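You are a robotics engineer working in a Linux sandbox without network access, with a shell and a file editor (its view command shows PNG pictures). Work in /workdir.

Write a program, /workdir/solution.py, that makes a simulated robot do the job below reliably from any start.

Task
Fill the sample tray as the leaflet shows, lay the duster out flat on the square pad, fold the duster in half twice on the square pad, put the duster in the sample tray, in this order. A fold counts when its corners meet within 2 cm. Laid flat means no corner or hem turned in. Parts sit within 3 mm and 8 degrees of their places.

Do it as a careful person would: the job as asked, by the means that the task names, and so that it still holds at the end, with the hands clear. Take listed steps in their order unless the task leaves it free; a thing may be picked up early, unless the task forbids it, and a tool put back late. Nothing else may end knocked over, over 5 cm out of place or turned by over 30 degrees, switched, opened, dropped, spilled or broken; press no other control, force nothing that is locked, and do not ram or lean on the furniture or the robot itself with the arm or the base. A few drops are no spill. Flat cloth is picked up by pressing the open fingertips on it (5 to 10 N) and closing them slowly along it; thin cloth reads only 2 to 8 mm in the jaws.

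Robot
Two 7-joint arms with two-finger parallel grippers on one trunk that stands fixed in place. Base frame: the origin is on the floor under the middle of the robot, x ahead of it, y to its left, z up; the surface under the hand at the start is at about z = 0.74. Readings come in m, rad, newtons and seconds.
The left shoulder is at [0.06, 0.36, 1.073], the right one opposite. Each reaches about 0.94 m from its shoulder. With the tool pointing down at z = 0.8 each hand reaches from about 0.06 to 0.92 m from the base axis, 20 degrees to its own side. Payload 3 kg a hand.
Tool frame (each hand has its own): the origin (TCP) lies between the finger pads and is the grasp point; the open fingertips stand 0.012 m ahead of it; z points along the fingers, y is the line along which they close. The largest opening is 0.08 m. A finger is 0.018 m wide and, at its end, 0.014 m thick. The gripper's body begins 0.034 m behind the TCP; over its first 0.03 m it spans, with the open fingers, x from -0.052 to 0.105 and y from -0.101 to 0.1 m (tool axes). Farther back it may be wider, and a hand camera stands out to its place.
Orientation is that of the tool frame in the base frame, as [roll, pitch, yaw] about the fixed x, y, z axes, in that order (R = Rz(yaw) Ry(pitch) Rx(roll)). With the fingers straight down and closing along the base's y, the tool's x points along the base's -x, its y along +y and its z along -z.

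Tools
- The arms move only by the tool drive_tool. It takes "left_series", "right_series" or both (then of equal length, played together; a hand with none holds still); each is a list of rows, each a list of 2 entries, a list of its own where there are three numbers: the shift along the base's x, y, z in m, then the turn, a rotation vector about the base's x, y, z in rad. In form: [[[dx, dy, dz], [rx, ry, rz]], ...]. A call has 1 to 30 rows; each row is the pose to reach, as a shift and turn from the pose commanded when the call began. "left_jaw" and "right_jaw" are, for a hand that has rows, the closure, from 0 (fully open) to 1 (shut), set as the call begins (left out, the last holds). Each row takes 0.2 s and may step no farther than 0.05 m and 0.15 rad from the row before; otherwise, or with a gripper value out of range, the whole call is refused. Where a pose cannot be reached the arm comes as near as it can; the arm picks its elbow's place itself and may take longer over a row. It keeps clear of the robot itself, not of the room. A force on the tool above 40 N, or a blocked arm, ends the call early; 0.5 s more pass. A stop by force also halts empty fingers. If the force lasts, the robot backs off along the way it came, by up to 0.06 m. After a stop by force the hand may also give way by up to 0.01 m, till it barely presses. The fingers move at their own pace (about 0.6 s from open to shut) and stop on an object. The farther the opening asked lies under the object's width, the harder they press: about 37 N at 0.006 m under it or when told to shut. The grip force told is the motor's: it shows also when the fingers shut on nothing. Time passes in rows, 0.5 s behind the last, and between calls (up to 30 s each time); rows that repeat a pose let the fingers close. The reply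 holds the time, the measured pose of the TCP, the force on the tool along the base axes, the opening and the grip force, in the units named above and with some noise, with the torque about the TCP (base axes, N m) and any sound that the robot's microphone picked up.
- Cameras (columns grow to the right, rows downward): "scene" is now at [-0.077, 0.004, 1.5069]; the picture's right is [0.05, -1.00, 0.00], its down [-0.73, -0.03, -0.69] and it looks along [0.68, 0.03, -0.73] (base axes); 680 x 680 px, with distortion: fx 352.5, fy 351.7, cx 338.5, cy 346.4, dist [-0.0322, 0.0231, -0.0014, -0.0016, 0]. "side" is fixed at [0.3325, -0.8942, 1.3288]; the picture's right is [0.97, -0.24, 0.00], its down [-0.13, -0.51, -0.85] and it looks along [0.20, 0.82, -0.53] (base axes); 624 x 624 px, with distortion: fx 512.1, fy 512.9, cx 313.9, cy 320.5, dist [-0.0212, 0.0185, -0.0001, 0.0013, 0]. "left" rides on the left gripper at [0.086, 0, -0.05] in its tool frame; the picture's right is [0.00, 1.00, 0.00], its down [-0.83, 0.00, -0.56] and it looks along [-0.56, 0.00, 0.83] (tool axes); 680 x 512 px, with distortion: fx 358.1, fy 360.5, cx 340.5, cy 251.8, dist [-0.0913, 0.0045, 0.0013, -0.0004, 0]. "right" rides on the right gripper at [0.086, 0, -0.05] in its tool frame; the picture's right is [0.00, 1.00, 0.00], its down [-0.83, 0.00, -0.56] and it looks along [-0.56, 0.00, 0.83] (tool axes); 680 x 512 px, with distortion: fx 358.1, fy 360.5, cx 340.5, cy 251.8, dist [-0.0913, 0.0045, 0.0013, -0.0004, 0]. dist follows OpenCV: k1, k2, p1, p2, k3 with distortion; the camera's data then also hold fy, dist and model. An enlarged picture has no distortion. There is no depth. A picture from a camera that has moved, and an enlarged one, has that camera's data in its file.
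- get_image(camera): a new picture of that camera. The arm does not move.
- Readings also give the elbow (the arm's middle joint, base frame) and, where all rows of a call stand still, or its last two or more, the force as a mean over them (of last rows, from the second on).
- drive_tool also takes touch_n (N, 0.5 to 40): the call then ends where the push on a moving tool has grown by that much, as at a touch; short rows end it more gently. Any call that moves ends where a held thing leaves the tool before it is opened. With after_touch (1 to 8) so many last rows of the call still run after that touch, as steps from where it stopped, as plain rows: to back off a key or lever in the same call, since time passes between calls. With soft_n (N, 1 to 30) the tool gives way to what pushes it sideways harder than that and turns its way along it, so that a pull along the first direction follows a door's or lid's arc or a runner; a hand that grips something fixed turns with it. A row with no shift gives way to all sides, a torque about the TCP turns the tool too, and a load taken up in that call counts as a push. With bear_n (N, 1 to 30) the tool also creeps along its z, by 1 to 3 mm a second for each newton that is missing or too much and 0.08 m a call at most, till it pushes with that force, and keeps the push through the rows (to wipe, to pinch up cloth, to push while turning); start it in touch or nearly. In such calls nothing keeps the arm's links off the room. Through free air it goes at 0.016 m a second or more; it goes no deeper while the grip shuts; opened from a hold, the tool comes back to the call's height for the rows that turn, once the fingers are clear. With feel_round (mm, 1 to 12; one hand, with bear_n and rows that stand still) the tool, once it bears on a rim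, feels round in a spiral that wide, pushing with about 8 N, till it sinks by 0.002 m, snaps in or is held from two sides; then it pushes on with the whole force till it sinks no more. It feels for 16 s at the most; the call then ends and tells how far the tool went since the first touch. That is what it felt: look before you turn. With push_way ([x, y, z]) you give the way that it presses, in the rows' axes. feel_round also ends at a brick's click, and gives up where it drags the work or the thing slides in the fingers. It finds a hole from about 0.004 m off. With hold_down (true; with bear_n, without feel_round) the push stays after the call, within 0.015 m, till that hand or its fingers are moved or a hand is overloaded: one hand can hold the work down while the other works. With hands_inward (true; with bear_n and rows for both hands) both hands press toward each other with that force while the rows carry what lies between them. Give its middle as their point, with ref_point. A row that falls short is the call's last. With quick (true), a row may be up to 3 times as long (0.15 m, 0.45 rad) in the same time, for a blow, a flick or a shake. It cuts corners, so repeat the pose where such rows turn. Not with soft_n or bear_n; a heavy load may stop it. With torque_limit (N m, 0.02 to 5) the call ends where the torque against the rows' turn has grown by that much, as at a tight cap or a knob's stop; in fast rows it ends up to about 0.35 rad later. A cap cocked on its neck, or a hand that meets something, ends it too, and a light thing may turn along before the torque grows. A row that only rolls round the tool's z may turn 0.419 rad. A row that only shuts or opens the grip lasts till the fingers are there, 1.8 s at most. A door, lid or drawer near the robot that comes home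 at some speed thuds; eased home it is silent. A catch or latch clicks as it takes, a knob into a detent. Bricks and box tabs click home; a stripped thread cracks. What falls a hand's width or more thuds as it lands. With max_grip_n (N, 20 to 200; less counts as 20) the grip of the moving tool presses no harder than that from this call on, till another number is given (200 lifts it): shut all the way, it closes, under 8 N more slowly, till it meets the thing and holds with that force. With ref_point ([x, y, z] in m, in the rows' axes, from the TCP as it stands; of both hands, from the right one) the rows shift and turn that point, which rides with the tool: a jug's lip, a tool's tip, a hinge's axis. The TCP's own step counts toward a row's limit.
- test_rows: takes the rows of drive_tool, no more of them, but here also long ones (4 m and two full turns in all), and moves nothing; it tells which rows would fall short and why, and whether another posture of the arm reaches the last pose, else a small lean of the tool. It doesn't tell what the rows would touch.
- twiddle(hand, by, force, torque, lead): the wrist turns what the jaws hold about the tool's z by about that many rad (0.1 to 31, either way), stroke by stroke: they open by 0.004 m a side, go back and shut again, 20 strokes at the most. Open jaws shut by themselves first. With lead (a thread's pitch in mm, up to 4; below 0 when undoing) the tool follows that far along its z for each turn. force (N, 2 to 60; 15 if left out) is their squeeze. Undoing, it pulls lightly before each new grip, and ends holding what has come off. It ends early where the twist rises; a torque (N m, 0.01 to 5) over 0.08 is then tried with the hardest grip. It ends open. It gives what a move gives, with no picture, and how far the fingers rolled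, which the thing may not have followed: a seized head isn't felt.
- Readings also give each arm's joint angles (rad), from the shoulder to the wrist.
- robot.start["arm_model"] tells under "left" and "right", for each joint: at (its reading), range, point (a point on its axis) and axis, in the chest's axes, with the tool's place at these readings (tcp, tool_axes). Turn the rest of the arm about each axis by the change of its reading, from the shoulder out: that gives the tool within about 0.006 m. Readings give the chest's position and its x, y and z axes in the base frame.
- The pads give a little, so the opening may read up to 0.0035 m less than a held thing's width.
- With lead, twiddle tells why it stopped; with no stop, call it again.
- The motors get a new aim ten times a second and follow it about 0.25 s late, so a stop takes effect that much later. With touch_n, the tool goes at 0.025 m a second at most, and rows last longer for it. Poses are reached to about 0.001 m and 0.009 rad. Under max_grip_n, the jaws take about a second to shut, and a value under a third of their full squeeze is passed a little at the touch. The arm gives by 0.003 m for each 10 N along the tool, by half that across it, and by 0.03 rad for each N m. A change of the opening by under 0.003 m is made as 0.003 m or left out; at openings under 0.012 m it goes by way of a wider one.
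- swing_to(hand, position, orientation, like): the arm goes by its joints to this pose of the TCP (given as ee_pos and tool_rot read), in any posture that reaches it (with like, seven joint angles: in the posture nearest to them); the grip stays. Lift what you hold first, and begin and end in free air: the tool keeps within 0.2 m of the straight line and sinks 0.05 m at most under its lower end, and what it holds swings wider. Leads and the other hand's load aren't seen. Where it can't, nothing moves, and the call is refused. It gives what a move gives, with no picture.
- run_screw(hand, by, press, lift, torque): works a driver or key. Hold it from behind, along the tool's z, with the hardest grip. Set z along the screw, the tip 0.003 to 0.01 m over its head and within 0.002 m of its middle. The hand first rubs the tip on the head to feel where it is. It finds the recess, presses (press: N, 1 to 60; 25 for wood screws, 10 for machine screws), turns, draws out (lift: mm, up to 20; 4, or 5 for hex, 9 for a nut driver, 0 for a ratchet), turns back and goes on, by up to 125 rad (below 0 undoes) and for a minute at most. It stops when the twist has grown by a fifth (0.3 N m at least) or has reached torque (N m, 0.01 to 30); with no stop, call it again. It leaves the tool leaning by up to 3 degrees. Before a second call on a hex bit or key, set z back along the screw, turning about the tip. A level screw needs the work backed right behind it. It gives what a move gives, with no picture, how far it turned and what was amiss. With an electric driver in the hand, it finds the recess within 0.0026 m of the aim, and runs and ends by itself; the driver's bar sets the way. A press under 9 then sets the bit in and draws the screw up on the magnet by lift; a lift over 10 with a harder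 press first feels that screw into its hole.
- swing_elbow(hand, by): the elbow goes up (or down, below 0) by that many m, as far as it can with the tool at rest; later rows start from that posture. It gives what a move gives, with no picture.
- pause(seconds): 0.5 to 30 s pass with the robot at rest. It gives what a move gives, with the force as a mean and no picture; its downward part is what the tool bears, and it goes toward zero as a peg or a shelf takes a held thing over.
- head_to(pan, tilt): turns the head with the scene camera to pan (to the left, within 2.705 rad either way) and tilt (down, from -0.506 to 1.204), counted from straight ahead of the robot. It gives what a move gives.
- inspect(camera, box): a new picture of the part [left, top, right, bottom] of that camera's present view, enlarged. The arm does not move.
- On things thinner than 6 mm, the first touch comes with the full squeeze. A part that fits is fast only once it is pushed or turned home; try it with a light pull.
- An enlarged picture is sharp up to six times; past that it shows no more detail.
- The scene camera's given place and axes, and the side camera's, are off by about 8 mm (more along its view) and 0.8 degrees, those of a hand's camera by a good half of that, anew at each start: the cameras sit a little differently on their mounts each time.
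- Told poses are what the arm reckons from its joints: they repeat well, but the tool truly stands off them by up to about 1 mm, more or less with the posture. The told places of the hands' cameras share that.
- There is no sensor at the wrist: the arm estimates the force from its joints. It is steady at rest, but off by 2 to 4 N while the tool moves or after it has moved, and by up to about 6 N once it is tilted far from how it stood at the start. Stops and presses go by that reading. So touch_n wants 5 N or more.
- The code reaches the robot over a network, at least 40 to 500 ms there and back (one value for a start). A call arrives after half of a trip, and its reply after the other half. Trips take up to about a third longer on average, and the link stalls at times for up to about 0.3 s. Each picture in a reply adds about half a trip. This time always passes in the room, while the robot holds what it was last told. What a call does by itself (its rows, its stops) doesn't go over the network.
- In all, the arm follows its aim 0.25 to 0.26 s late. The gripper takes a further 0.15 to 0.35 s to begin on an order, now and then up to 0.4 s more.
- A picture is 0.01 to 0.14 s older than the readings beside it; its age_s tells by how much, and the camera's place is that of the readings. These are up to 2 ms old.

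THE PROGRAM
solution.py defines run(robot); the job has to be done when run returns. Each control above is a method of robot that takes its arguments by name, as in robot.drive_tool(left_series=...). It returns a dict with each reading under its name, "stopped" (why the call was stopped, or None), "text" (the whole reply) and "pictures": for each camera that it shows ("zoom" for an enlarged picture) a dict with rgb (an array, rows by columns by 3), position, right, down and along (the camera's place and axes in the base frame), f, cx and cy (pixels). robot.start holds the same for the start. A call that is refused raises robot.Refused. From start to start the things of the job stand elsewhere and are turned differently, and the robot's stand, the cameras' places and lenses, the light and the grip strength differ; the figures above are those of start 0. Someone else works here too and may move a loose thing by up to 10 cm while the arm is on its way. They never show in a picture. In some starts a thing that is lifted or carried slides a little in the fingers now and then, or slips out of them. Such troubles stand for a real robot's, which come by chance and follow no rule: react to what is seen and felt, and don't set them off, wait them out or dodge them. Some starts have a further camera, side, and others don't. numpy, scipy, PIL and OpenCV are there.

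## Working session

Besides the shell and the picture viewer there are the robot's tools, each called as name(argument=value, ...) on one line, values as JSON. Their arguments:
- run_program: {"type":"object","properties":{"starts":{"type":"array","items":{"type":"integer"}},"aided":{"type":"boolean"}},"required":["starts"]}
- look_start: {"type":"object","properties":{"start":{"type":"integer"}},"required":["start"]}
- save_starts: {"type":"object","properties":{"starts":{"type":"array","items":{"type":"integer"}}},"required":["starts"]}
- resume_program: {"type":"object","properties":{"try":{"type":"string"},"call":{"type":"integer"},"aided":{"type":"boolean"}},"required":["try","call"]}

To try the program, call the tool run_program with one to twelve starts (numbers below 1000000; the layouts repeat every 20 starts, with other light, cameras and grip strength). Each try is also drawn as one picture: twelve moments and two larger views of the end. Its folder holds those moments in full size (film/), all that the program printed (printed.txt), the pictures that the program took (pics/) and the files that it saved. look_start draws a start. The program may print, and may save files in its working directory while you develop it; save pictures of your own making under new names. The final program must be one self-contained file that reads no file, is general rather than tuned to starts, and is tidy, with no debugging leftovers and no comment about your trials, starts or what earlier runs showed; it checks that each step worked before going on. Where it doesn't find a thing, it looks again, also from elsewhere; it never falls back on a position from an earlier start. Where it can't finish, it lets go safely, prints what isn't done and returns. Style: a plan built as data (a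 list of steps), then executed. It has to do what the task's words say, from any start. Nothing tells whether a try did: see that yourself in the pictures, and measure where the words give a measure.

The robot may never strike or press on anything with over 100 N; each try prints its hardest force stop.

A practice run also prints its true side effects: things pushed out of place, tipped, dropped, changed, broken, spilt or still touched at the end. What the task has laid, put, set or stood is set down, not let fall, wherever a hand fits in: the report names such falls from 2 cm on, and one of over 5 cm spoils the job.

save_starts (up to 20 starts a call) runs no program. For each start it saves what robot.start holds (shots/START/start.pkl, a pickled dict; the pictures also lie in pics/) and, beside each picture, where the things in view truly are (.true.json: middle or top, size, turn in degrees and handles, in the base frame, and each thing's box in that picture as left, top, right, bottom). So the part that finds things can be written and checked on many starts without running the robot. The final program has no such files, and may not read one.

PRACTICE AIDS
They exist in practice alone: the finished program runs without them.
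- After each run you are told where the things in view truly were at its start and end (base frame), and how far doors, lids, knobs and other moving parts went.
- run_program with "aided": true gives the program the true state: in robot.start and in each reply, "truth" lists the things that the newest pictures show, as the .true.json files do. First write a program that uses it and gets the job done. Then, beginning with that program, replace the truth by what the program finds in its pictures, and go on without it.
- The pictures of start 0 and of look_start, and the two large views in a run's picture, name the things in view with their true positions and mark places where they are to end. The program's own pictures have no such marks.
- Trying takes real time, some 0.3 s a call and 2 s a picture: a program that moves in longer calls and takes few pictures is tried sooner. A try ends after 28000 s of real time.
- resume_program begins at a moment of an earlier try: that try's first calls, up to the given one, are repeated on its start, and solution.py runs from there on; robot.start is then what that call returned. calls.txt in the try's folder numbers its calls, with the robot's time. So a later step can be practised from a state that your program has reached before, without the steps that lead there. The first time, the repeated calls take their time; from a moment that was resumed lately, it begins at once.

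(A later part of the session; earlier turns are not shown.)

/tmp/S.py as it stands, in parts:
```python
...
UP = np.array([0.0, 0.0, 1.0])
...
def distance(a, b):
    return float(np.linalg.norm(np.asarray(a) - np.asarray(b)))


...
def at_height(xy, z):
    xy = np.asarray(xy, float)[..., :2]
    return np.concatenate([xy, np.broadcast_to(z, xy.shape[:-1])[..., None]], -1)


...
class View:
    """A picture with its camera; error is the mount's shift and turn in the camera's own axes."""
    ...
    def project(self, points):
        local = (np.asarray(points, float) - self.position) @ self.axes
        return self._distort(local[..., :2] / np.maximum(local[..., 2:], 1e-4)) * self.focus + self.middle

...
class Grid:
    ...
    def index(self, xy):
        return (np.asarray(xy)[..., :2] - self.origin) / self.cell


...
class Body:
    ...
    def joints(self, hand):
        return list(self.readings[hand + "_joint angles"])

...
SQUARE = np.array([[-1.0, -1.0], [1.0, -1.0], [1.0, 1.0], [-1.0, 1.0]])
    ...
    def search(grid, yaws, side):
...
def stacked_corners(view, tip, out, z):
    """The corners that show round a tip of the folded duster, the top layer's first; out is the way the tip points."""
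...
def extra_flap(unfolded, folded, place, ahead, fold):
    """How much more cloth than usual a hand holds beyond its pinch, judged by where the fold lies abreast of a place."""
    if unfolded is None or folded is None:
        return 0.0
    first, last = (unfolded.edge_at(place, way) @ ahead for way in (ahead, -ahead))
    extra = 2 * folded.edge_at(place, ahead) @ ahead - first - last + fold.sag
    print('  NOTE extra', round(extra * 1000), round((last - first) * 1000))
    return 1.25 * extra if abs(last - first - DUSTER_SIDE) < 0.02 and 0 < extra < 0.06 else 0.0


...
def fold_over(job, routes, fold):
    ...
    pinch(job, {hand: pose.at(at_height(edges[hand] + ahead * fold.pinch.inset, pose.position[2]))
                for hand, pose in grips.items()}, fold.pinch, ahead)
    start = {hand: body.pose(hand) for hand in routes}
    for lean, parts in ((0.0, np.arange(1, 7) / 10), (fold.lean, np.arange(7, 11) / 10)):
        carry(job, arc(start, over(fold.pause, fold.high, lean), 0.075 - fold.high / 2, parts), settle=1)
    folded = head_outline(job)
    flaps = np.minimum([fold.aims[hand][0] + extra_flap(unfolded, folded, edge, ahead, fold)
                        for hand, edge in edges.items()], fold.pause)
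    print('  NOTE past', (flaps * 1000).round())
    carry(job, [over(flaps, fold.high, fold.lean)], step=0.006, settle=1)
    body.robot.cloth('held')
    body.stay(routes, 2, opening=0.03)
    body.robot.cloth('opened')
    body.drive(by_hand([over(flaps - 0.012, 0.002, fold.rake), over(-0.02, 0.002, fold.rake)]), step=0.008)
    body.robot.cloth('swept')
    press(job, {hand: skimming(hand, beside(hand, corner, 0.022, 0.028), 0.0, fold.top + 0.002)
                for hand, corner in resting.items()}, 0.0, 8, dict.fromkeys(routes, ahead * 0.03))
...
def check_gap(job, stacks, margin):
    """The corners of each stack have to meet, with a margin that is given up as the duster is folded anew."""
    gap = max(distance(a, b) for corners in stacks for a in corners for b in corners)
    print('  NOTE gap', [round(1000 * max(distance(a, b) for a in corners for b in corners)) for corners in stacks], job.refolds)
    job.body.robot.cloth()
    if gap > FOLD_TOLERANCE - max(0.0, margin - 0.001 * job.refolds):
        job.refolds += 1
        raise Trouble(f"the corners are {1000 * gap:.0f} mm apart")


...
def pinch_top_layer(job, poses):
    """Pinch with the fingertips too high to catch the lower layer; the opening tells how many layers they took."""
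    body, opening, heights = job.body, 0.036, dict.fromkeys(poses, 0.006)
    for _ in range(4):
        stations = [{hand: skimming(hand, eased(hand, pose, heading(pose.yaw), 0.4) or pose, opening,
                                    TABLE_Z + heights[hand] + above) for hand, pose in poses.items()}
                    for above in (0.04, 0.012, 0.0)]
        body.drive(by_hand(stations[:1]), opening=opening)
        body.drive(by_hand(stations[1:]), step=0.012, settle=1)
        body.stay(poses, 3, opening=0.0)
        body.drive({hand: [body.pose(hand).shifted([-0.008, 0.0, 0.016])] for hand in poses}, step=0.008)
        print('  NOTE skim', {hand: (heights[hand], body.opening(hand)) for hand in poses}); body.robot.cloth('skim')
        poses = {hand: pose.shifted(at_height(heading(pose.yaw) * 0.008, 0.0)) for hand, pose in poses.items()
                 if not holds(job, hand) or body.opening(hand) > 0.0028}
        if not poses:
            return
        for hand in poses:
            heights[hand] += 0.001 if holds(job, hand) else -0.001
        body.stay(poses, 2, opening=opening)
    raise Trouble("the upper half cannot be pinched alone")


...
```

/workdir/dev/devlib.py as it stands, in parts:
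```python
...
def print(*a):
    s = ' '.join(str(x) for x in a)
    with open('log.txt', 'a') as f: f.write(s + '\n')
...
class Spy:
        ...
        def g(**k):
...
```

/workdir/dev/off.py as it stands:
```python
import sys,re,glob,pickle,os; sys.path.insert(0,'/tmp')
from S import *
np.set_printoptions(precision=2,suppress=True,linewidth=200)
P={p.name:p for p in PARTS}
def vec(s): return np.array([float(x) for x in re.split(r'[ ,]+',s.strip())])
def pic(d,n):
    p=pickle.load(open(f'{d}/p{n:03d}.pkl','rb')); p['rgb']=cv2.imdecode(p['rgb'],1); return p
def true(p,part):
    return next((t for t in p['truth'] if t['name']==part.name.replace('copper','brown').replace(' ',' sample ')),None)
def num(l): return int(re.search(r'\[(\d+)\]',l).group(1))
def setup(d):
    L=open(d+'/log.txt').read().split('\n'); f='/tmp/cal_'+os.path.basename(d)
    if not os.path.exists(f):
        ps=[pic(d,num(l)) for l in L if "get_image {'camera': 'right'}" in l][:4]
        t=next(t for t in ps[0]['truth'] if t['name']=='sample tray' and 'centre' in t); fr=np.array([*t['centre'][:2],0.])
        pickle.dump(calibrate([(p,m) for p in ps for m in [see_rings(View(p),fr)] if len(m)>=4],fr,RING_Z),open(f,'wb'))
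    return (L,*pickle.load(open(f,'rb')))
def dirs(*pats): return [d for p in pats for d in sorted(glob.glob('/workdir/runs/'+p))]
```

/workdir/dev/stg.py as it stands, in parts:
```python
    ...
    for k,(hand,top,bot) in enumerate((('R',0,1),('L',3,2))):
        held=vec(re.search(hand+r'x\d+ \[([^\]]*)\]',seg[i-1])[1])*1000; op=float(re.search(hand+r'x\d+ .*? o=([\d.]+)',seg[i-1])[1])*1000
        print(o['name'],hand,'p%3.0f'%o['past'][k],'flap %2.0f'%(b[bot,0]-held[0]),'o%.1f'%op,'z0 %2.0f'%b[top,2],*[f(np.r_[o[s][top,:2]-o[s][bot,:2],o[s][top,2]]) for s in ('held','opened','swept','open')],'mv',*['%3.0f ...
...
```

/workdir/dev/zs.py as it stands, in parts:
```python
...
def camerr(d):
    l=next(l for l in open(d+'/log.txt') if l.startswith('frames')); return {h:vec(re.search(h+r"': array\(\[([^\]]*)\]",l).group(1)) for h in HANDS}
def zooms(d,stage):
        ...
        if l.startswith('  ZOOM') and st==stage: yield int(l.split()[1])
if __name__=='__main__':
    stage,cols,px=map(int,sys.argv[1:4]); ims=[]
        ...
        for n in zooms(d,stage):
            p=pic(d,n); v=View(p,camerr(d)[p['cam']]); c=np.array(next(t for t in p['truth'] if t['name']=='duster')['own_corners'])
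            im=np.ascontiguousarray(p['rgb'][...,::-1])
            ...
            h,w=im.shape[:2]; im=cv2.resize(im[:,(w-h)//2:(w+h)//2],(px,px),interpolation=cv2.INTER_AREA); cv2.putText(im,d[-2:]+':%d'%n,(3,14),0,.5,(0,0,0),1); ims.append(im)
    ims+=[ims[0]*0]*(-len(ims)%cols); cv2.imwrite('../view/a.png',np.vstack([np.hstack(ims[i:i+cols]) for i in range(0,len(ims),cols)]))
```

```bash
cd /workdir/dev; cat > pv.py <<'E'
# pv.py stages globs: corner close-ups (raw + detections)
from zs import *
def looks(*pats):
    for d in dirs(*pats):
        L=open(d+'/log.txt').read().split('\n'); st=0
        for l in L:
            if l.startswith('STEP'): st=2 if 'second' in l else 1 if 'first' in l else 3
            if l.startswith('  ZOOM'):
                n=int(l.split()[1]); p=pic(d,n); v=View(p,camerr(d)[p['cam']]); tip,out=[vec(x.strip()) for x in re.findall(r'\[([^\]]*)\]',l)]
                t=next((t for t in p['truth'] or [] if t['name']=='duster'),None); c=np.array(t['own_corners']) if t else np.zeros((0,3))
                yield dict(name=d.split('start')[-1]+':%d'%n,stage=st,view=v,tip=tip,out=out,c=c[np.linalg.norm(c[:,:2]-tip,axis=1)<0.09],z={1:.747,2:.752,3:.755}[st])
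sp=lambda c:1000*max([distance(a[:2],b[:2]) for a in c for b in c],default=0)
if __name__=='__main__':
    ims=[]
    for o in looks(*sys.argv[3:]):
        if str(o['stage']) not in sys.argv[1]: continue
        v=o['view']; im=np.ascontiguousarray(v.rgb[...,::-1]); c=stacked_corners(v,o['tip'],o['out'],o['z']); px=int(sys.argv[2])
        for q,col in [(q,(255,0,0)) for q in o['c']]+[(at_height(q,o['z']),(0,255,0)) for q in c[1:]]+[(at_height(c[0],o['z']),(0,255,255))]:
            cv2.circle(im,tuple(int(x) for x in v.project(q)),4,col,1)
        m=v.project(at_height(o['tip']-o['out']*.012,o['z'])).astype(int); r=170; m=np.clip(m,r,v.size-r)
        im=cv2.resize(im[m[1]-r:m[1]+r,m[0]-r:m[0]+r],(px,px),interpolation=cv2.INTER_AREA); cv2.putText(im,'%s %.0f/%.0f'%(o['name'],sp(c),sp(o['c'])),(3,14),0,.5,(0,0,0),2); ims.append(im)
    cols=1560//px; ims+=[ims[0]*0]*(-len(ims)%cols); cv2.imwrite('../view/a.png',np.vstack([np.hstack(ims[i:i+cols]) for i in range(0,len(ims),cols)]))
E
python pv.py 23 310 '071*'; cat > can2.py <<'E'
from off import *
def C(l): c=np.array(eval(l[l.index('[['):]))*1000; c[:,2]-=740; return c
f=lambda v:'(%s)'%','.join('%3d'%round(x) for x in v)
for d in dirs(*sys.argv[1:]):
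    L=open(d+'/log.txt').read().split('\n'); step=''; T={}
    for i,l in enumerate(L):
        if l.startswith('STEP'): step=l
        if l.startswith('  TRUE'):
            k=l.split()[1]; c=C(l)
            if k=='before' and 'again' not in step: order=[int(np.argmax((c-c.mean(0))[:,:2]@w)) for w in SQUARE]
            if k!='open': T[k]=c[order]
        if 'NOTE past' in l: past=l[l.index('['):]
        if 'NOTE gap' in l and L[i+1].startswith('  TRUE'):
            c=C(L[i+1])[order]; b=T['before']
            if 'first' in step: print(d[-3:],'F1 R',f(c[0,:2]-c[1,:2]),'L',f(c[3,:2]-c[2,:2]),'z',f(c[:,2]),'was',f(b[:,2]),'mv',f(c[1,:2]-b[1,:2]),f(c[2,:2]-b[2,:2]),past,'farR',f(b[1,:2]),l[10:])
            else: print(d[-3:],'   F2' if 'second' in step else '   BAY',*[f(c[i,:2]-c[2,:2]) for i in (3,0,1)],'z',f(c[[2,3,0,1],2]),past,l[10:])
E
python can2.py '071*'
```

```text
125 F1 R (  1,  5) L (  1,-22) z (  5,  4,  3,  8) was ( 16,  5, 10, 14) mv (  1,  1) (  0,  3) [21. 29.] farR (601, 41)  [4, 19] 0
127 F1 R ( 13, 13) L (  2,  4) z ( 19,  3,  3,  4) was (  6, 10,  8, 15) mv ( -3, -5) ( -1, -3) [34. 18.] farR (764, -4)  [19, 2] 0
127 F1 R ( 24, 10) L ( 13, -1) z (  9,  3,  7,  3) was (  4,  5,  7, 14) mv ( -2,  1) ( -1,  1) [34. 29.] farR (767, -8)  [25, 8] 0
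127 F1 R ( 17,  8) L ( 12,  0) z (  5,  3,  6,  3) was (  6,  3,  7, 13) mv (  2,  3) (  0,  1) [34. 27.] farR (766,  2)  [23, 11] 1
127 F1 R ( 21,  8) L ( 14, -1) z (  5,  3,  7,  4) was (  5,  4,  7, 11) mv ( -1,  0) (  0,  0) [21. 30.] farR (764,-11)  [22, 10] 2
127 F1 R ( 17, 10) L (  4,  5) z (  7,  3,  4,  4) was (  8,  3,  7, 11) mv (  2,  0) ( -2,  0) [25. 18.] farR (765, -8)  [22, 7] 3
130 F1 R ( -4,  5) L ( -1,  2) z (  8,  3, 12, 13) was ( 13,  3, 14,  5) mv ( -1,  1) (  1,  2) [25. 18.] farR (603,-10)  [7, 5] 0
134 F1 R (  5,  7) L ( -7,  7) z ( 14,  3,  3, 14) was (  4,  3,  3,  3) mv ( -1,  0) (  1, -1) [21. 25.] farR (716, 42)  [10, 10] 0
134 F1 R (  4,  5) L ( -4,  3) z ( 10,  3,  3, 16) was (  4,  3,  3,  3) mv ( -1,  0) (  2,  0) [21. 18.] farR (714, 42)  [7, 5] 0
134    F2 (  0,  3) (  9,  2) (  8,  1) z (  3,  5,  3, 17) [34.]  [15] 0
134    BAY ( -1, -6) ( 12, -5) ( 15, -9) z (  6,  8,  7, 18) [34.]  [19] 0
140 F1 R ( -2,  5) L ( -2,-11) z ( 12, 11, 12, 12) was (  7, 13, 15, 14) mv (  3,  1) ( 14, -2) [26. 18.] farR (711, 94)  [5, 12] 0
140 F1 R (  7,  6) L (-18,  7) z ( 13, 10,  3, 11) was (  5, 10,  3, 11) mv ( -7,  2) ( 39, -6) [34. 34.] farR (707, 93)  [11, 20] 0
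149 F1 R (  6,  8) L ( -3,  2) z ( 15,  3,  9,  9) was (  6, 11, 17, 10) mv (  2, -1) (  5,  0) [25. 22.] farR (649,-121)  [11, 5] 0
149 F1 R (  1,  3) L (  1,  9) z ( 17,  8, 13, 15) was ( 12,  8, 20,  3) mv (  5,  2) (  8,  4) [21. 18.] farR (650,-107)  [14, 5] 0
149    F2 (  0,  7) ( -4,  0) ( -4,  6) z (  7,  9,  9, 23) [34.]  [8] 0
149    BAY (  3,  3) (  2, -5) (  8, -2) z (  9, 12, 11, 21) [34.]  [13] 0
153 F1 R (  2,  8) L (-10,  3) z ( 18, 14,  3,  6) was ( 13, 15,  3,  7) mv (  0,  0) (  9,  0) [21. 23.] farR (706, 95)  [5, 12] 0
153 F1 R ( 21, 15) L ( 11,  5) z ( 22,  8,  3,  7) was (  3,  8,  3,  4) mv ( -3, -3) (  0, -4) [34. 34.] farR (716, 91)  [25, 15] 0
155 F1 R (  3,  1) L (  3,  2) z ( 20, 12, 15, 20) was (  6, 20, 17,  7) mv (  5, -6) (  4,  3) [21. 21.] farR (593, 52)  [4, 8] 0
160 F1 R (  5,  3) L ( -3,  4) z ( 13,  5,  5, 15) was (  3,  5, 10,  3) mv (  0,  1) (  2,  1) [21. 22.] farR (715, 93)  [7, 6] 0
165 F1 R ( -6,  3) L (  2,  1) z (  7,  6,  3, 13) was (  5,  8,  3,  3) mv (  0,  1) ( -1,  1) [26. 18.] farR (604, 41)  [6, 3] 0
165 F1 R ( -7,  2) L (  0,  3) z (  8,  6,  3, 13) was (  6,  6,  3,  3) mv ( -1,  0) (  1,  1) [27. 18.] farR (602, 42)  [6, 3] 0
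165    F2 (  2,  4) (  3,  9) (  8,  6) z (  3,  5,  9, 10) [34.]  [11] 0
165    BAY (  0, -1) (  2,  2) (  7, -2) z (  6,  8, 14, 13) [34.]  [7] 0
169 F1 R ( -2,  4) L ( -4,  3) z (  6,  3,  3, 11) was ( 13,  8,  3, 11) mv (  0, -1) (  1,  0) [22. 18.] farR (651,-102)  [4, 6] 0
169 F1 R (  0,  5) L ( -7,  6) z (  7,  3,  3, 14) was (  6,  6,  3,  3) mv (  0,  0) (  2,  0) [26. 18.] farR (648,-104)  [5, 10] 0
169    F2 ( -4,  5) (  2, 11) (  5, -1) z (  3,  4,  9,  8) [34.]  [17] 0
169    BAY ( -5,  1) ( -9,  1) (  0,-10) z (  6,  9, 16, 14) [34.]  [10] 0
173 F1 R (  1,  3) L ( -1,  1) z ( 17, 13,  3,  4) was ( 11, 14,  3, 10) mv (  0,  1) (  4,  0) [21. 19.] farR (711, 93)  [2, 5] 0
173 F1 R ( -6,  0) L ( -5, -1) z ( 18, 11, 12, 20) was (  3, 14, 16,  7) mv (  4,  5) ( 13,  5) [30. 18.] farR (719, 95)  [7, 5] 0
173    F2 (  1, -1) (  1,  8) (-15,-12) z (  5,  5,  3, 10) [34.]  [15] 0
173    BAY (  3, -4) ( -3,  7) ( -5,-19) z (  8,  9,  9, 15) [34.]  [15] 0
```

View /workdir/view/a.png

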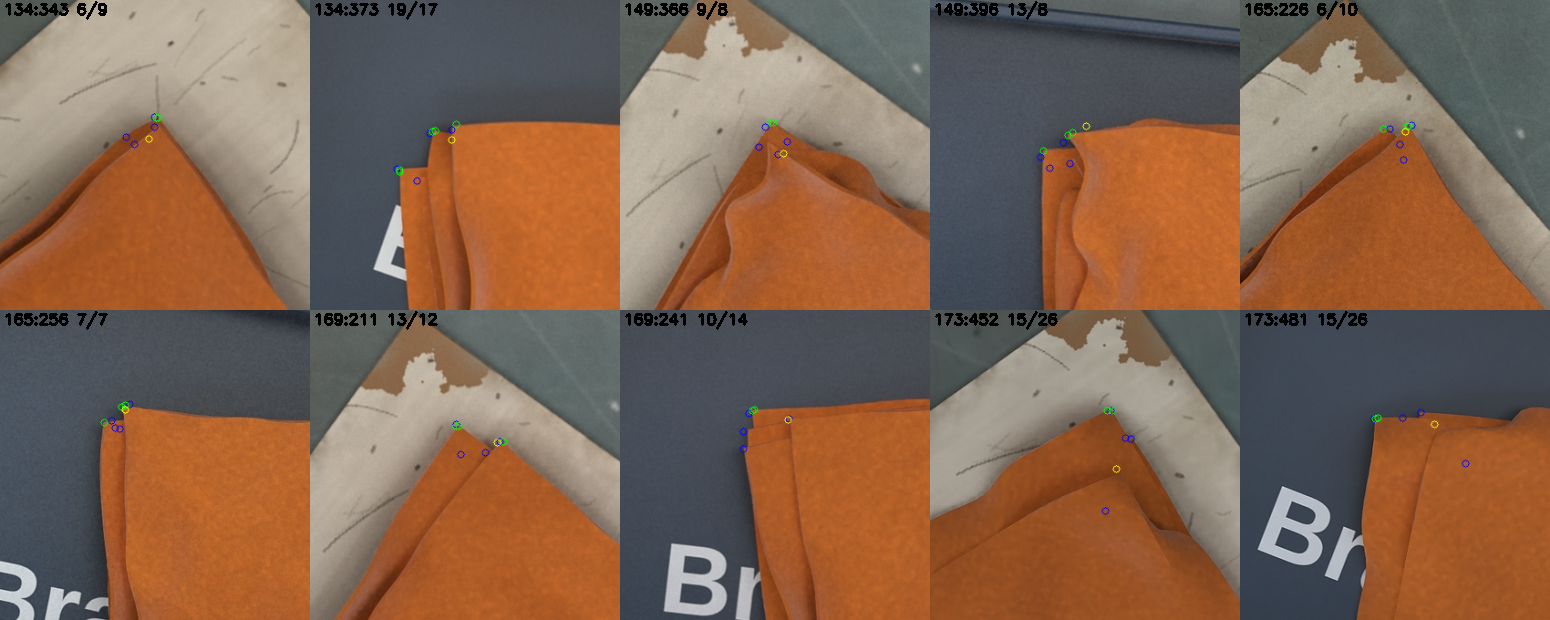

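```bash
cd /workdir/dev; cat > ex.py <<'E'
from off import *
def C(l): c=np.array(eval(l[l.index('[['):]))*1000; c[:,2]-=740; return c
f=lambda v:'(%s)'%','.join('%3d'%round(x) for x in v)
R=[]
for d in dirs(*sys.argv[1:]):
    L=open(d+'/log.txt').read().split('\n'); step=''; T={}
    for i,l in enumerate(L):
        if l.startswith('STEP'): step=l; ex=[]
        if 'again' in step or 'in half' not in step: continue
        if 'NOTE extra' in l: ex.append(int(l.split()[2]))
        if 'NOTE past' in l: past=vec(l[l.index('[')+1:l.index(']')])
        if l.startswith('  TRUE'):
            k=l.split()[1]; c=C(l)
            if k=='before': order=[int(np.argmax((c-c.mean(0))[:,:2]@w)) for w in SQUARE]
            T[k]=c[order]
            if k=='held': hl=L[i-1]; n=num(hl)
            if k=='swept' and len(ex)==2:
                c=T[k]; b=T['before']; J=next(x for x in open(d+'/joints.txt') if x.startswith('%d '%n)).split('|')
                for j,(h,t,bo) in enumerate((('R',0,1),('L',3,2))):
                    rot=vec(re.search(r'r\[([^\]]*)\]',J[1-j])[1]); w=-Rotation.from_euler('xyz',rot).apply(UP)
                    e=c[t,:2]-c[bo,:2]; R.append((h,ex[j],past[j],e[0],e[1],c[bo,0]-b[bo,0],w[0],w[1],b[bo,0],d[-12:]))
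for h in 'RL':
    for r in sorted(r for r in R if r[0]==h): print(r[0],'ex%3d p%3d e(%3d,%3d) mv%3d lean %.2f %.2f x%d'%r[1:9],'flap %d'%(r[2]+r[3]+r[5]),r[9])
E
python ex.py '069*' '070*' '071*'
```

```text
R ex-13 p 17 e( 15,  2) mv -2 lean 0.19 0.00 x708 flap 30 069_start144
R ex-12 p 21 e(  3,  3) mv  2 lean 0.21 -0.00 x591 flap 26 070_start165
R ex-10 p 17 e(  9,  1) mv -5 lean 0.20 -0.00 x652 flap 21 069_start149
R ex -8 p 17 e(  5,  1) mv -3 lean 0.20 -0.01 x657 flap 19 069_start149
R ex -8 p 17 e(  8,  7) mv -5 lean 0.20 -0.00 x598 flap 20 069_start155
R ex -8 p 17 e( 23, 15) mv -3 lean 0.20 -0.01 x705 flap 37 069_start151
R ex -8 p 21 e( 11, 11) mv  0 lean 0.20 -0.01 x650 flap 32 070_start169
R ex -7 p 21 e(-10,  4) mv  0 lean -0.02 -0.18 x715 flap 11 070_start153
R ex -5 p 17 e(  8,  7) mv  2 lean 0.07 -0.09 x714 flap 27 069_start158
R ex -5 p 21 e(  4,  8) mv -1 lean 0.08 -0.07 x716 flap 24 071_start134
R ex -4 p 21 e(  3,  3) mv  3 lean -0.00 -0.17 x705 flap 27 070_start160
R ex -4 p 21 e(  5,  4) mv -1 lean 0.09 -0.08 x714 flap 25 071_start134
R ex -3 p 17 e(  3, 10) mv  7 lean 0.20 -0.01 x731 flap 27 069_start143
R ex -3 p 21 e(  8,  0) mv  1 lean -0.00 -0.16 x706 flap 30 070_start173
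R ex -1 p 17 e( 20,  5) mv  3 lean 0.20 0.02 x666 flap 40 069_start142
R ex -1 p 21 e(  2,  3) mv  1 lean -0.01 -0.17 x711 flap 24 071_start173
R ex -1 p 21 e(  3,  4) mv  5 lean 0.19 0.00 x650 flap 29 071_start149
R ex -1 p 21 e(  3,  7) mv  1 lean 0.02 -0.15 x706 flap 25 071_start153
R ex -1 p 21 e(  6,  3) mv -1 lean -0.02 -0.16 x715 flap 26 071_start160
R ex  0 p 17 e(  7,  8) mv -1 lean -0.03 -0.18 x714 flap 23 069_start153
R ex  0 p 21 e(  1,  7) mv  1 lean 0.20 -0.00 x601 flap 23 071_start125
R ex  0 p 21 e(  4, -1) mv  3 lean 0.20 0.00 x593 flap 28 071_start155
R ex  0 p 21 e( 21,  9) mv -2 lean 0.03 -0.10 x764 flap 40 071_start127
R ex  1 p 22 e( -2,  4) mv  0 lean 0.20 -0.01 x651 flap 20 071_start169
R ex  1 p 22 e(  4,  3) mv -4 lean 0.20 0.01 x600 flap 22 070_start155
R ex  2 p 20 e( -2,  3) mv -2 lean 0.20 0.00 x655 flap 16 069_start146
R ex  3 p 25 e( -4,  5) mv -2 lean 0.20 -0.01 x603 flap 19 071_start130
R ex  3 p 25 e(  4, 13) mv  2 lean -0.10 -0.23 x728 flap 31 070_start140
R ex  3 p 25 e( 18, 13) mv  2 lean 0.03 -0.09 x765 flap 45 071_start127
R ex  4 p 25 e(  6,  8) mv  1 lean 0.20 -0.01 x649 flap 32 071_start149
R ex  4 p 26 e( -6,  4) mv -1 lean 0.20 -0.00 x604 flap 19 071_start165
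R ex  4 p 26 e( -1,  6) mv  2 lean -0.00 -0.17 x711 flap 27 071_start140
R ex  4 p 26 e(  0,  5) mv  0 lean 0.20 -0.00 x648 flap 26 071_start169
R ex  5 p 27 e( -6,  1) mv -1 lean 0.20 -0.00 x602 flap 20 071_start165
R ex  6 p 24 e(  8,  4) mv -7 lean 0.20 0.01 x684 flap 25 069_start157
R ex  7 p 30 e( -3,  2) mv  4 lean -0.02 -0.17 x719 flap 31 071_start173
R ex 10 p 34 e( 24, 13) mv -2 lean 0.06 -0.08 x767 flap 56 071_start127
R ex 12 p 34 e(  8,  6) mv -8 lean 0.05 -0.13 x707 flap 34 071_start140
R ex 12 p 34 e( 18, 10) mv  2 lean 0.05 -0.08 x766 flap 54 071_start127
R ex 15 p 34 e( 23, 15) mv -3 lean 0.01 -0.15 x716 flap 54 071_start153
R ex 17 p 34 e( 14, 15) mv -4 lean 0.06 -0.08 x764 flap 44 071_start127
R ex 21 p 34 e(-12, 27) mv 27 lean 0.20 -0.01 x647 flap 49 070_start149
R ex 21 p 34 e( 24, 23) mv -2 lean -0.11 -0.25 x735 flap 56 069_start140
L ex-13 p 18 e( -8,  3) mv  6 lean 0.20 -0.01 x729 flap 16 070_start140
L ex -8 p 18 e( -7, -2) mv 16 lean 0.20 -0.01 x723 flap 27 070_start160
L ex -7 p 19 e( 15,-11) mv  7 lean 0.20 -0.00 x646 flap 41 069_start149
L ex -6 p 19 e( -4,  5) mv  2 lean 0.20 -0.01 x710 flap 17 069_start151
L ex -5 p 18 e(  3,  6) mv -2 lean 0.21 0.00 x759 flap 19 071_start127
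L ex -4 p 18 e( -3,  3) mv  1 lean 0.19 0.00 x650 flap 16 071_start169
L ex -4 p 18 e( -1,  0) mv  1 lean 0.20 -0.01 x597 flap 18 071_start130
L ex -4 p 18 e( -1,  0) mv 12 lean 0.20 -0.00 x733 flap 29 071_start173
L ex -3 p 18 e(  3,  2) mv -1 lean 0.20 -0.00 x602 flap 20 071_start165
L ex -3 p 19 e(-11,  8) mv  8 lean 0.20 0.01 x715 flap 16 069_start158
L ex -2 p 18 e( -8,  7) mv  3 lean 0.20 -0.00 x657 flap 13 070_start169
L ex -2 p 18 e( -5, -3) mv  7 lean 0.19 0.00 x598 flap 20 070_start165
L ex -2 p 18 e(  1, -2) mv  0 lean 0.20 0.00 x714 flap 19 070_start153
L ex -2 p 18 e(  2,  3) mv  0 lean 0.20 -0.00 x601 flap 20 071_start165
L ex -2 p 19 e( -8,  7) mv  6 lean 0.20 -0.00 x712 flap 17 069_start144
L ex -1 p 18 e( -2,-10) mv 16 lean 0.20 0.00 x702 flap 32 071_start140
L ex -1 p 18 e( -1,  3) mv  2 lean 0.20 0.01 x710 flap 19 071_start134
L ex -1 p 18 e(  2,  4) mv -1 lean 0.20 0.00 x759 flap 19 071_start127
L ex -1 p 19 e(  8,  3) mv -1 lean 0.20 0.02 x652 flap 26 069_start142
L ex  0 p 18 e( -5,  7) mv  2 lean 0.20 -0.01 x649 flap 15 071_start169
L ex  0 p 18 e(  0,  8) mv 11 lean 0.20 -0.00 x635 flap 29 071_start149
L ex  1 p 19 e( -5, -1) mv  1 lean 0.20 -0.00 x712 flap 15 070_start173
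L ex  1 p 19 e( -1,  2) mv  4 lean 0.20 0.00 x714 flap 22 071_start173
L ex  2 p 21 e( -6,  3) mv  2 lean 0.20 0.00 x737 flap 17 069_start143
L ex  2 p 21 e(  5,  1) mv  2 lean 0.19 0.00 x592 flap 28 071_start155
L ex  2 p 22 e(-17, -9) mv 13 lean 0.20 -0.01 x610 flap 18 069_start155
L ex  2 p 22 e( -4,  6) mv  2 lean 0.20 0.00 x709 flap 20 069_start153
L ex  2 p 22 e(  0, -6) mv 14 lean 0.20 0.00 x649 flap 36 069_start146
L ex  3 p 22 e( -3,  2) mv  5 lean 0.20 -0.01 x657 flap 24 071_start149
L ex  3 p 22 e( -1,  4) mv  2 lean 0.20 0.00 x710 flap 23 071_start160
L ex  4 p 23 e(-11,  4) mv  9 lean 0.20 0.00 x714 flap 21 071_start153
L ex  4 p 24 e( -4, -5) mv 10 lean 0.19 0.00 x687 flap 30 069_start157
L ex  5 p 25 e( -6,  6) mv  0 lean 0.20 0.00 x711 flap 19 071_start134
L ex  7 p 27 e(  7,  2) mv  0 lean 0.20 0.01 x745 flap 34 071_start127
L ex  9 p 29 e(  2,-17) mv  0 lean 0.20 -0.01 x602 flap 31 071_start125
L ex  9 p 29 e(  6,  2) mv -1 lean 0.20 0.01 x760 flap 34 071_start127
L ex  9 p 30 e(  7,  1) mv  1 lean 0.20 0.01 x753 flap 38 071_start127
L ex 10 p 30 e(  2,  2) mv  7 lean 0.20 0.00 x592 flap 39 070_start155
L ex 18 p 34 e( 15, -5) mv -1 lean 0.20 -0.00 x655 flap 48 069_start149
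L ex 19 p 34 e(-22,  4) mv 39 lean 0.19 0.00 x718 flap 51 071_start140
L ex 20 p 34 e(-11, 11) mv  0 lean 0.20 -0.00 x743 flap 23 069_start140
L ex 34 p 34 e( -4,  1) mv  9 lean 0.20 -0.00 x651 flap 39 070_start149
L ex 36 p 34 e( 11,  4) mv  0 lean 0.20 0.00 x715 flap 45 071_start153
```

```bash
cd /workdir/dev; cat > uf.py <<'E'
from off import *
def C(l): c=np.array(eval(l[l.index('[['):]))*1000; c[:,2]-=740; return c
f=lambda v:'(%s)'%','.join('%3d'%round(x) for x in v)
for d in dirs(*sys.argv[1:]):
    L=open(d+'/log.txt').read().split('\n'); step=''
    for i,l in enumerate(L):
        if l.startswith('STEP'): step=l
        if l.startswith('  TRUE before') and 'again' not in step: c=C(l); order=[int(np.argmax((c-c.mean(0))[:,:2]@w)) for w in SQUARE]
        if 'NOTE gap' in l and 'first' in step: g=C(L[i+1])[order]
        if 'NOTE skim' in l:
            c=C(L[i+1])[order]; print(d[-3:],l[11:].replace("'",''),'R e',f(g[0,:2]-g[1,:2]),'z',f(g[:2,2]),'->',f(c[:2,2]),'L e',f(g[3,:2]-g[2,:2]),'z',f(g[[3,2],2]),'->',f(c[[3,2],2]))
        if l.startswith('  TRUE back'):
            c=C(l)[order]; print('        back: FR',f(c[1]-g[1]),'FL',f(c[2]-g[2]),'NR',f(c[0]-g[0]),'NL',f(c[3]-g[3]),re.findall(r'o=([\d.]+)',L[i-1]))
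E
python uf.py '071*'
```

```text
125  {left: (0.006, 0.0022), right: (0.006, 0.002)} R e (  1,  5) z (  5,  4) -> ( 32, 29) L e (  1,-22) z (  8,  3) -> ( 26,  6)
        back: FR (-252,  9, 24) FL (-56,-122,  4) NR (-255,  6, 23) NL (-234, -2, 14) ['0.0022', '0.002']
127  {left: (0.006, 0.0005), right: (0.006, 0.002)} R e ( 13, 13) z ( 19,  3) -> ( 42,  4) L e (  2,  4) z (  4,  3) -> (  6,  4)
127  {left: (0.005, 0.0022)} R e ( 13, 13) z ( 19,  3) -> ( 41,  4) L e (  2,  4) z (  4,  3) -> ( 24,  7)
        back: FR ( -9,  0,  0) FL (-15,  1,  4) NR (-279, -1,  4) NL (-242,-29, 34) ['0.0022', '0.002']
127  {left: (0.006, 0.002), right: (0.006, 0.0)} R e ( 24, 10) z (  9,  3) -> (  3,  3) L e ( 13, -1) z (  3,  7) -> ( 21,  7)
127  {right: (0.005, 0.0018)} R e ( 24, 10) z (  9,  3) -> ( 28,  4) L e ( 13, -1) z (  3,  7) -> ( 21,  7)
        back: FR (  1,  9,  0) FL (-14,  8,  0) NR (-258, -1, 26) NL (-248, -9, 12) ['0.002', '0.0018']
127  {left: (0.006, 0.002), right: (0.006, 0.0)} R e ( 17,  8) z (  5,  3) -> (  3,  3) L e ( 12,  0) z (  3,  6) -> ( 21,  7)
127  {right: (0.005, 0.002)} R e ( 17,  8) z (  5,  3) -> ( 27,  4) L e ( 12,  0) z (  3,  6) -> ( 21,  7)
        back: FR (-13,-11,  1) FL (-10, -8,  1) NR (-233,-24,  7) NL (-244,-30, 12) ['0.002', '0.002']
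127  {left: (0.006, 0.002), right: (0.006, 0.002)} R e ( 21,  8) z (  5,  3) -> ( 24,  5) L e ( 14, -1) z (  4,  7) -> ( 20,  7)
        back: FR (  1,  8,  1) FL (-15,  6,  0) NR (-245,  2, 25) NL (-248,-16, 11) ['0.002', '0.002']
127  {left: (0.006, 0.002), right: (0.006, 0.0018)} R e ( 17, 10) z (  7,  3) -> ( 27,  4) L e (  4,  5) z (  4,  4) -> ( 25, 29)
        back: FR (-49,113, 15) FL (-252,-17, 17) NR (-246,  6, 24) NL (-247,-17, 16) ['0.002', '0.002']
130  {left: (0.006, 0.0023), right: (0.006, 0.0017)} R e ( -4,  5) z (  8,  3) -> ( 30,  3) L e ( -1,  2) z ( 13, 12) -> ( 36, 31)
        back: FR (-58,136,  0) FL (-249, -1, 13) NR (-257, -2, 16) NL (-259, -2, 13) ['0.0023', '0.0017']
134  {left: (0.006, 0.0018), right: (0.006, 0.0018)} R e (  5,  7) z ( 14,  3) -> ( 31,  3) L e ( -7,  7) z ( 14,  3) -> ( 34,  3)
        back: FR ( -1,  0,  0) FL ( -2,  1,  0) NR (-261,-10,  8) NL (-255,-12, 12) ['0.0018', '0.0018']
140  {left: (0.006, 0.0022), right: (0.006, 0.0016)} R e ( -2,  5) z ( 12, 11) -> ( 35, 32) L e ( -2,-11) z ( 12, 12) -> ( 30, 31)
        back: FR (-255,  3, 17) FL (-248,  1, 11) NR (-258,  4, 18) NL (-241,  3, 17) ['0.0022', '0.0016']
140  {left: (0.006, 0.0024), right: (0.006, 0.0016)} R e (  7,  6) z ( 13, 10) -> ( 32,  9) L e (-18,  7) z ( 11,  3) -> ( 28, 18)
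        back: FR (-28,138,  0) FL (-233, 42, 14) NR (-257, 45, 10) NL (-224, 42, 12) ['0.0024', '0.0016']
149  {left: (0.006, 0.0023), right: (0.006, 0.0016)} R e (  6,  8) z ( 15,  3) -> ( 35,  7) L e ( -3,  2) z (  9,  9) -> ( 38, 32)
        back: FR (-85, 84,  2) FL (-270,  0, 14) NR (-259,  2, 11) NL (-272, -6, 19) ['0.0023', '0.0016']
153  {left: (0.006, 0.0025), right: (0.006, 0.0025)} R e (  2,  8) z ( 18, 14) -> ( 34, 27) L e (-10,  3) z (  6,  3) -> ( 32, 14)
        back: FR (-248, 11,  9) FL (-248,  4, 12) NR (-257, 11, 13) NL (-246, 12, 19) ['0.0025', '0.0025']
153  {left: (0.006, 0.0), right: (0.006, 0.0)} R e ( 21, 15) z ( 22,  8) -> ( 21,  8) L e ( 11,  5) z (  7,  3) -> (  7,  3)
153  {left: (0.005, 0.0), right: (0.005, 0.0)} R e ( 21, 15) z ( 22,  8) -> ( 21,  8) L e ( 11,  5) z (  7,  3) -> (  7,  3)
153  {left: (0.004, 0.0022), right: (0.004, 0.0)} R e ( 21, 15) z ( 22,  8) -> ( 20,  8) L e ( 11,  5) z (  7,  3) -> ( 14,  3)
153  {right: (0.003, 0.0)} R e ( 21, 15) z ( 22,  8) -> ( 19,  8) L e ( 11,  5) z (  7,  3) -> ( 14,  3)
155  {left: (0.006, 0.0025), right: (0.006, 0.0037)} R e (  3,  1) z ( 20, 12) -> ( 34, 29) L e (  3,  2) z ( 20, 15) -> ( 34, 27)
155  {right: (0.007, 0.0035)} R e (  3,  1) z ( 20, 12) -> ( 38, 32) L e (  3,  2) z ( 20, 15) -> ( 34, 28)
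155  {right: (0.008, 0.0032)} R e (  3,  1) z ( 20, 12) -> ( 43, 28) L e (  3,  2) z ( 20, 15) -> ( 35, 28)
155  {right: (0.009000000000000001, 0.0032)} R e (  3,  1) z ( 20, 12) -> ( 31, 23) L e (  3,  2) z ( 20, 15) -> ( 35, 28)
160  {left: (0.006, 0.0023), right: (0.006, 0.0016)} R e (  5,  3) z ( 13,  5) -> ( 32,  6) L e ( -3,  4) z ( 15,  5) -> ( 34, 32)
        back: FR (-72, 96,  1) FL (-256,-11, 18) NR (-264,-10, 18) NL (-265,-11,  8) ['0.0023', '0.0016']
165  {left: (0.006, 0.0017), right: (0.006, 0.0017)} R e ( -6,  3) z (  7,  6) -> ( 26,  7) L e (  2,  1) z ( 13,  3) -> ( 32,  3)
        back: FR ( -2,  0,  0) FL (  0, -1,  0) NR (-253, -1, 14) NL (-258,  3, 12) ['0.0017', '0.0017']
169  {left: (0.006, 0.0016), right: (0.006, 0.0016)} R e ( -2,  4) z (  6,  3) -> ( 28,  5) L e ( -4,  3) z ( 11,  3) -> ( 35,  3)
        back: FR ( -3, -1,  3) FL ( -2,  1,  0) NR (-261,  1, 17) NL (-259, -2, 16) ['0.0016', '0.0016']
173  {left: (0.006, 0.0024), right: (0.006, 0.0025)} R e (  1,  3) z ( 17, 13) -> ( 37, 32) L e ( -1,  1) z (  4,  3) -> ( 33, 24)
        back: FR (-256,  4, 16) FL (-246, -8, 26) NR (-259,  5, 16) NL (-255,  5, 25) ['0.0024', '0.0025']
```

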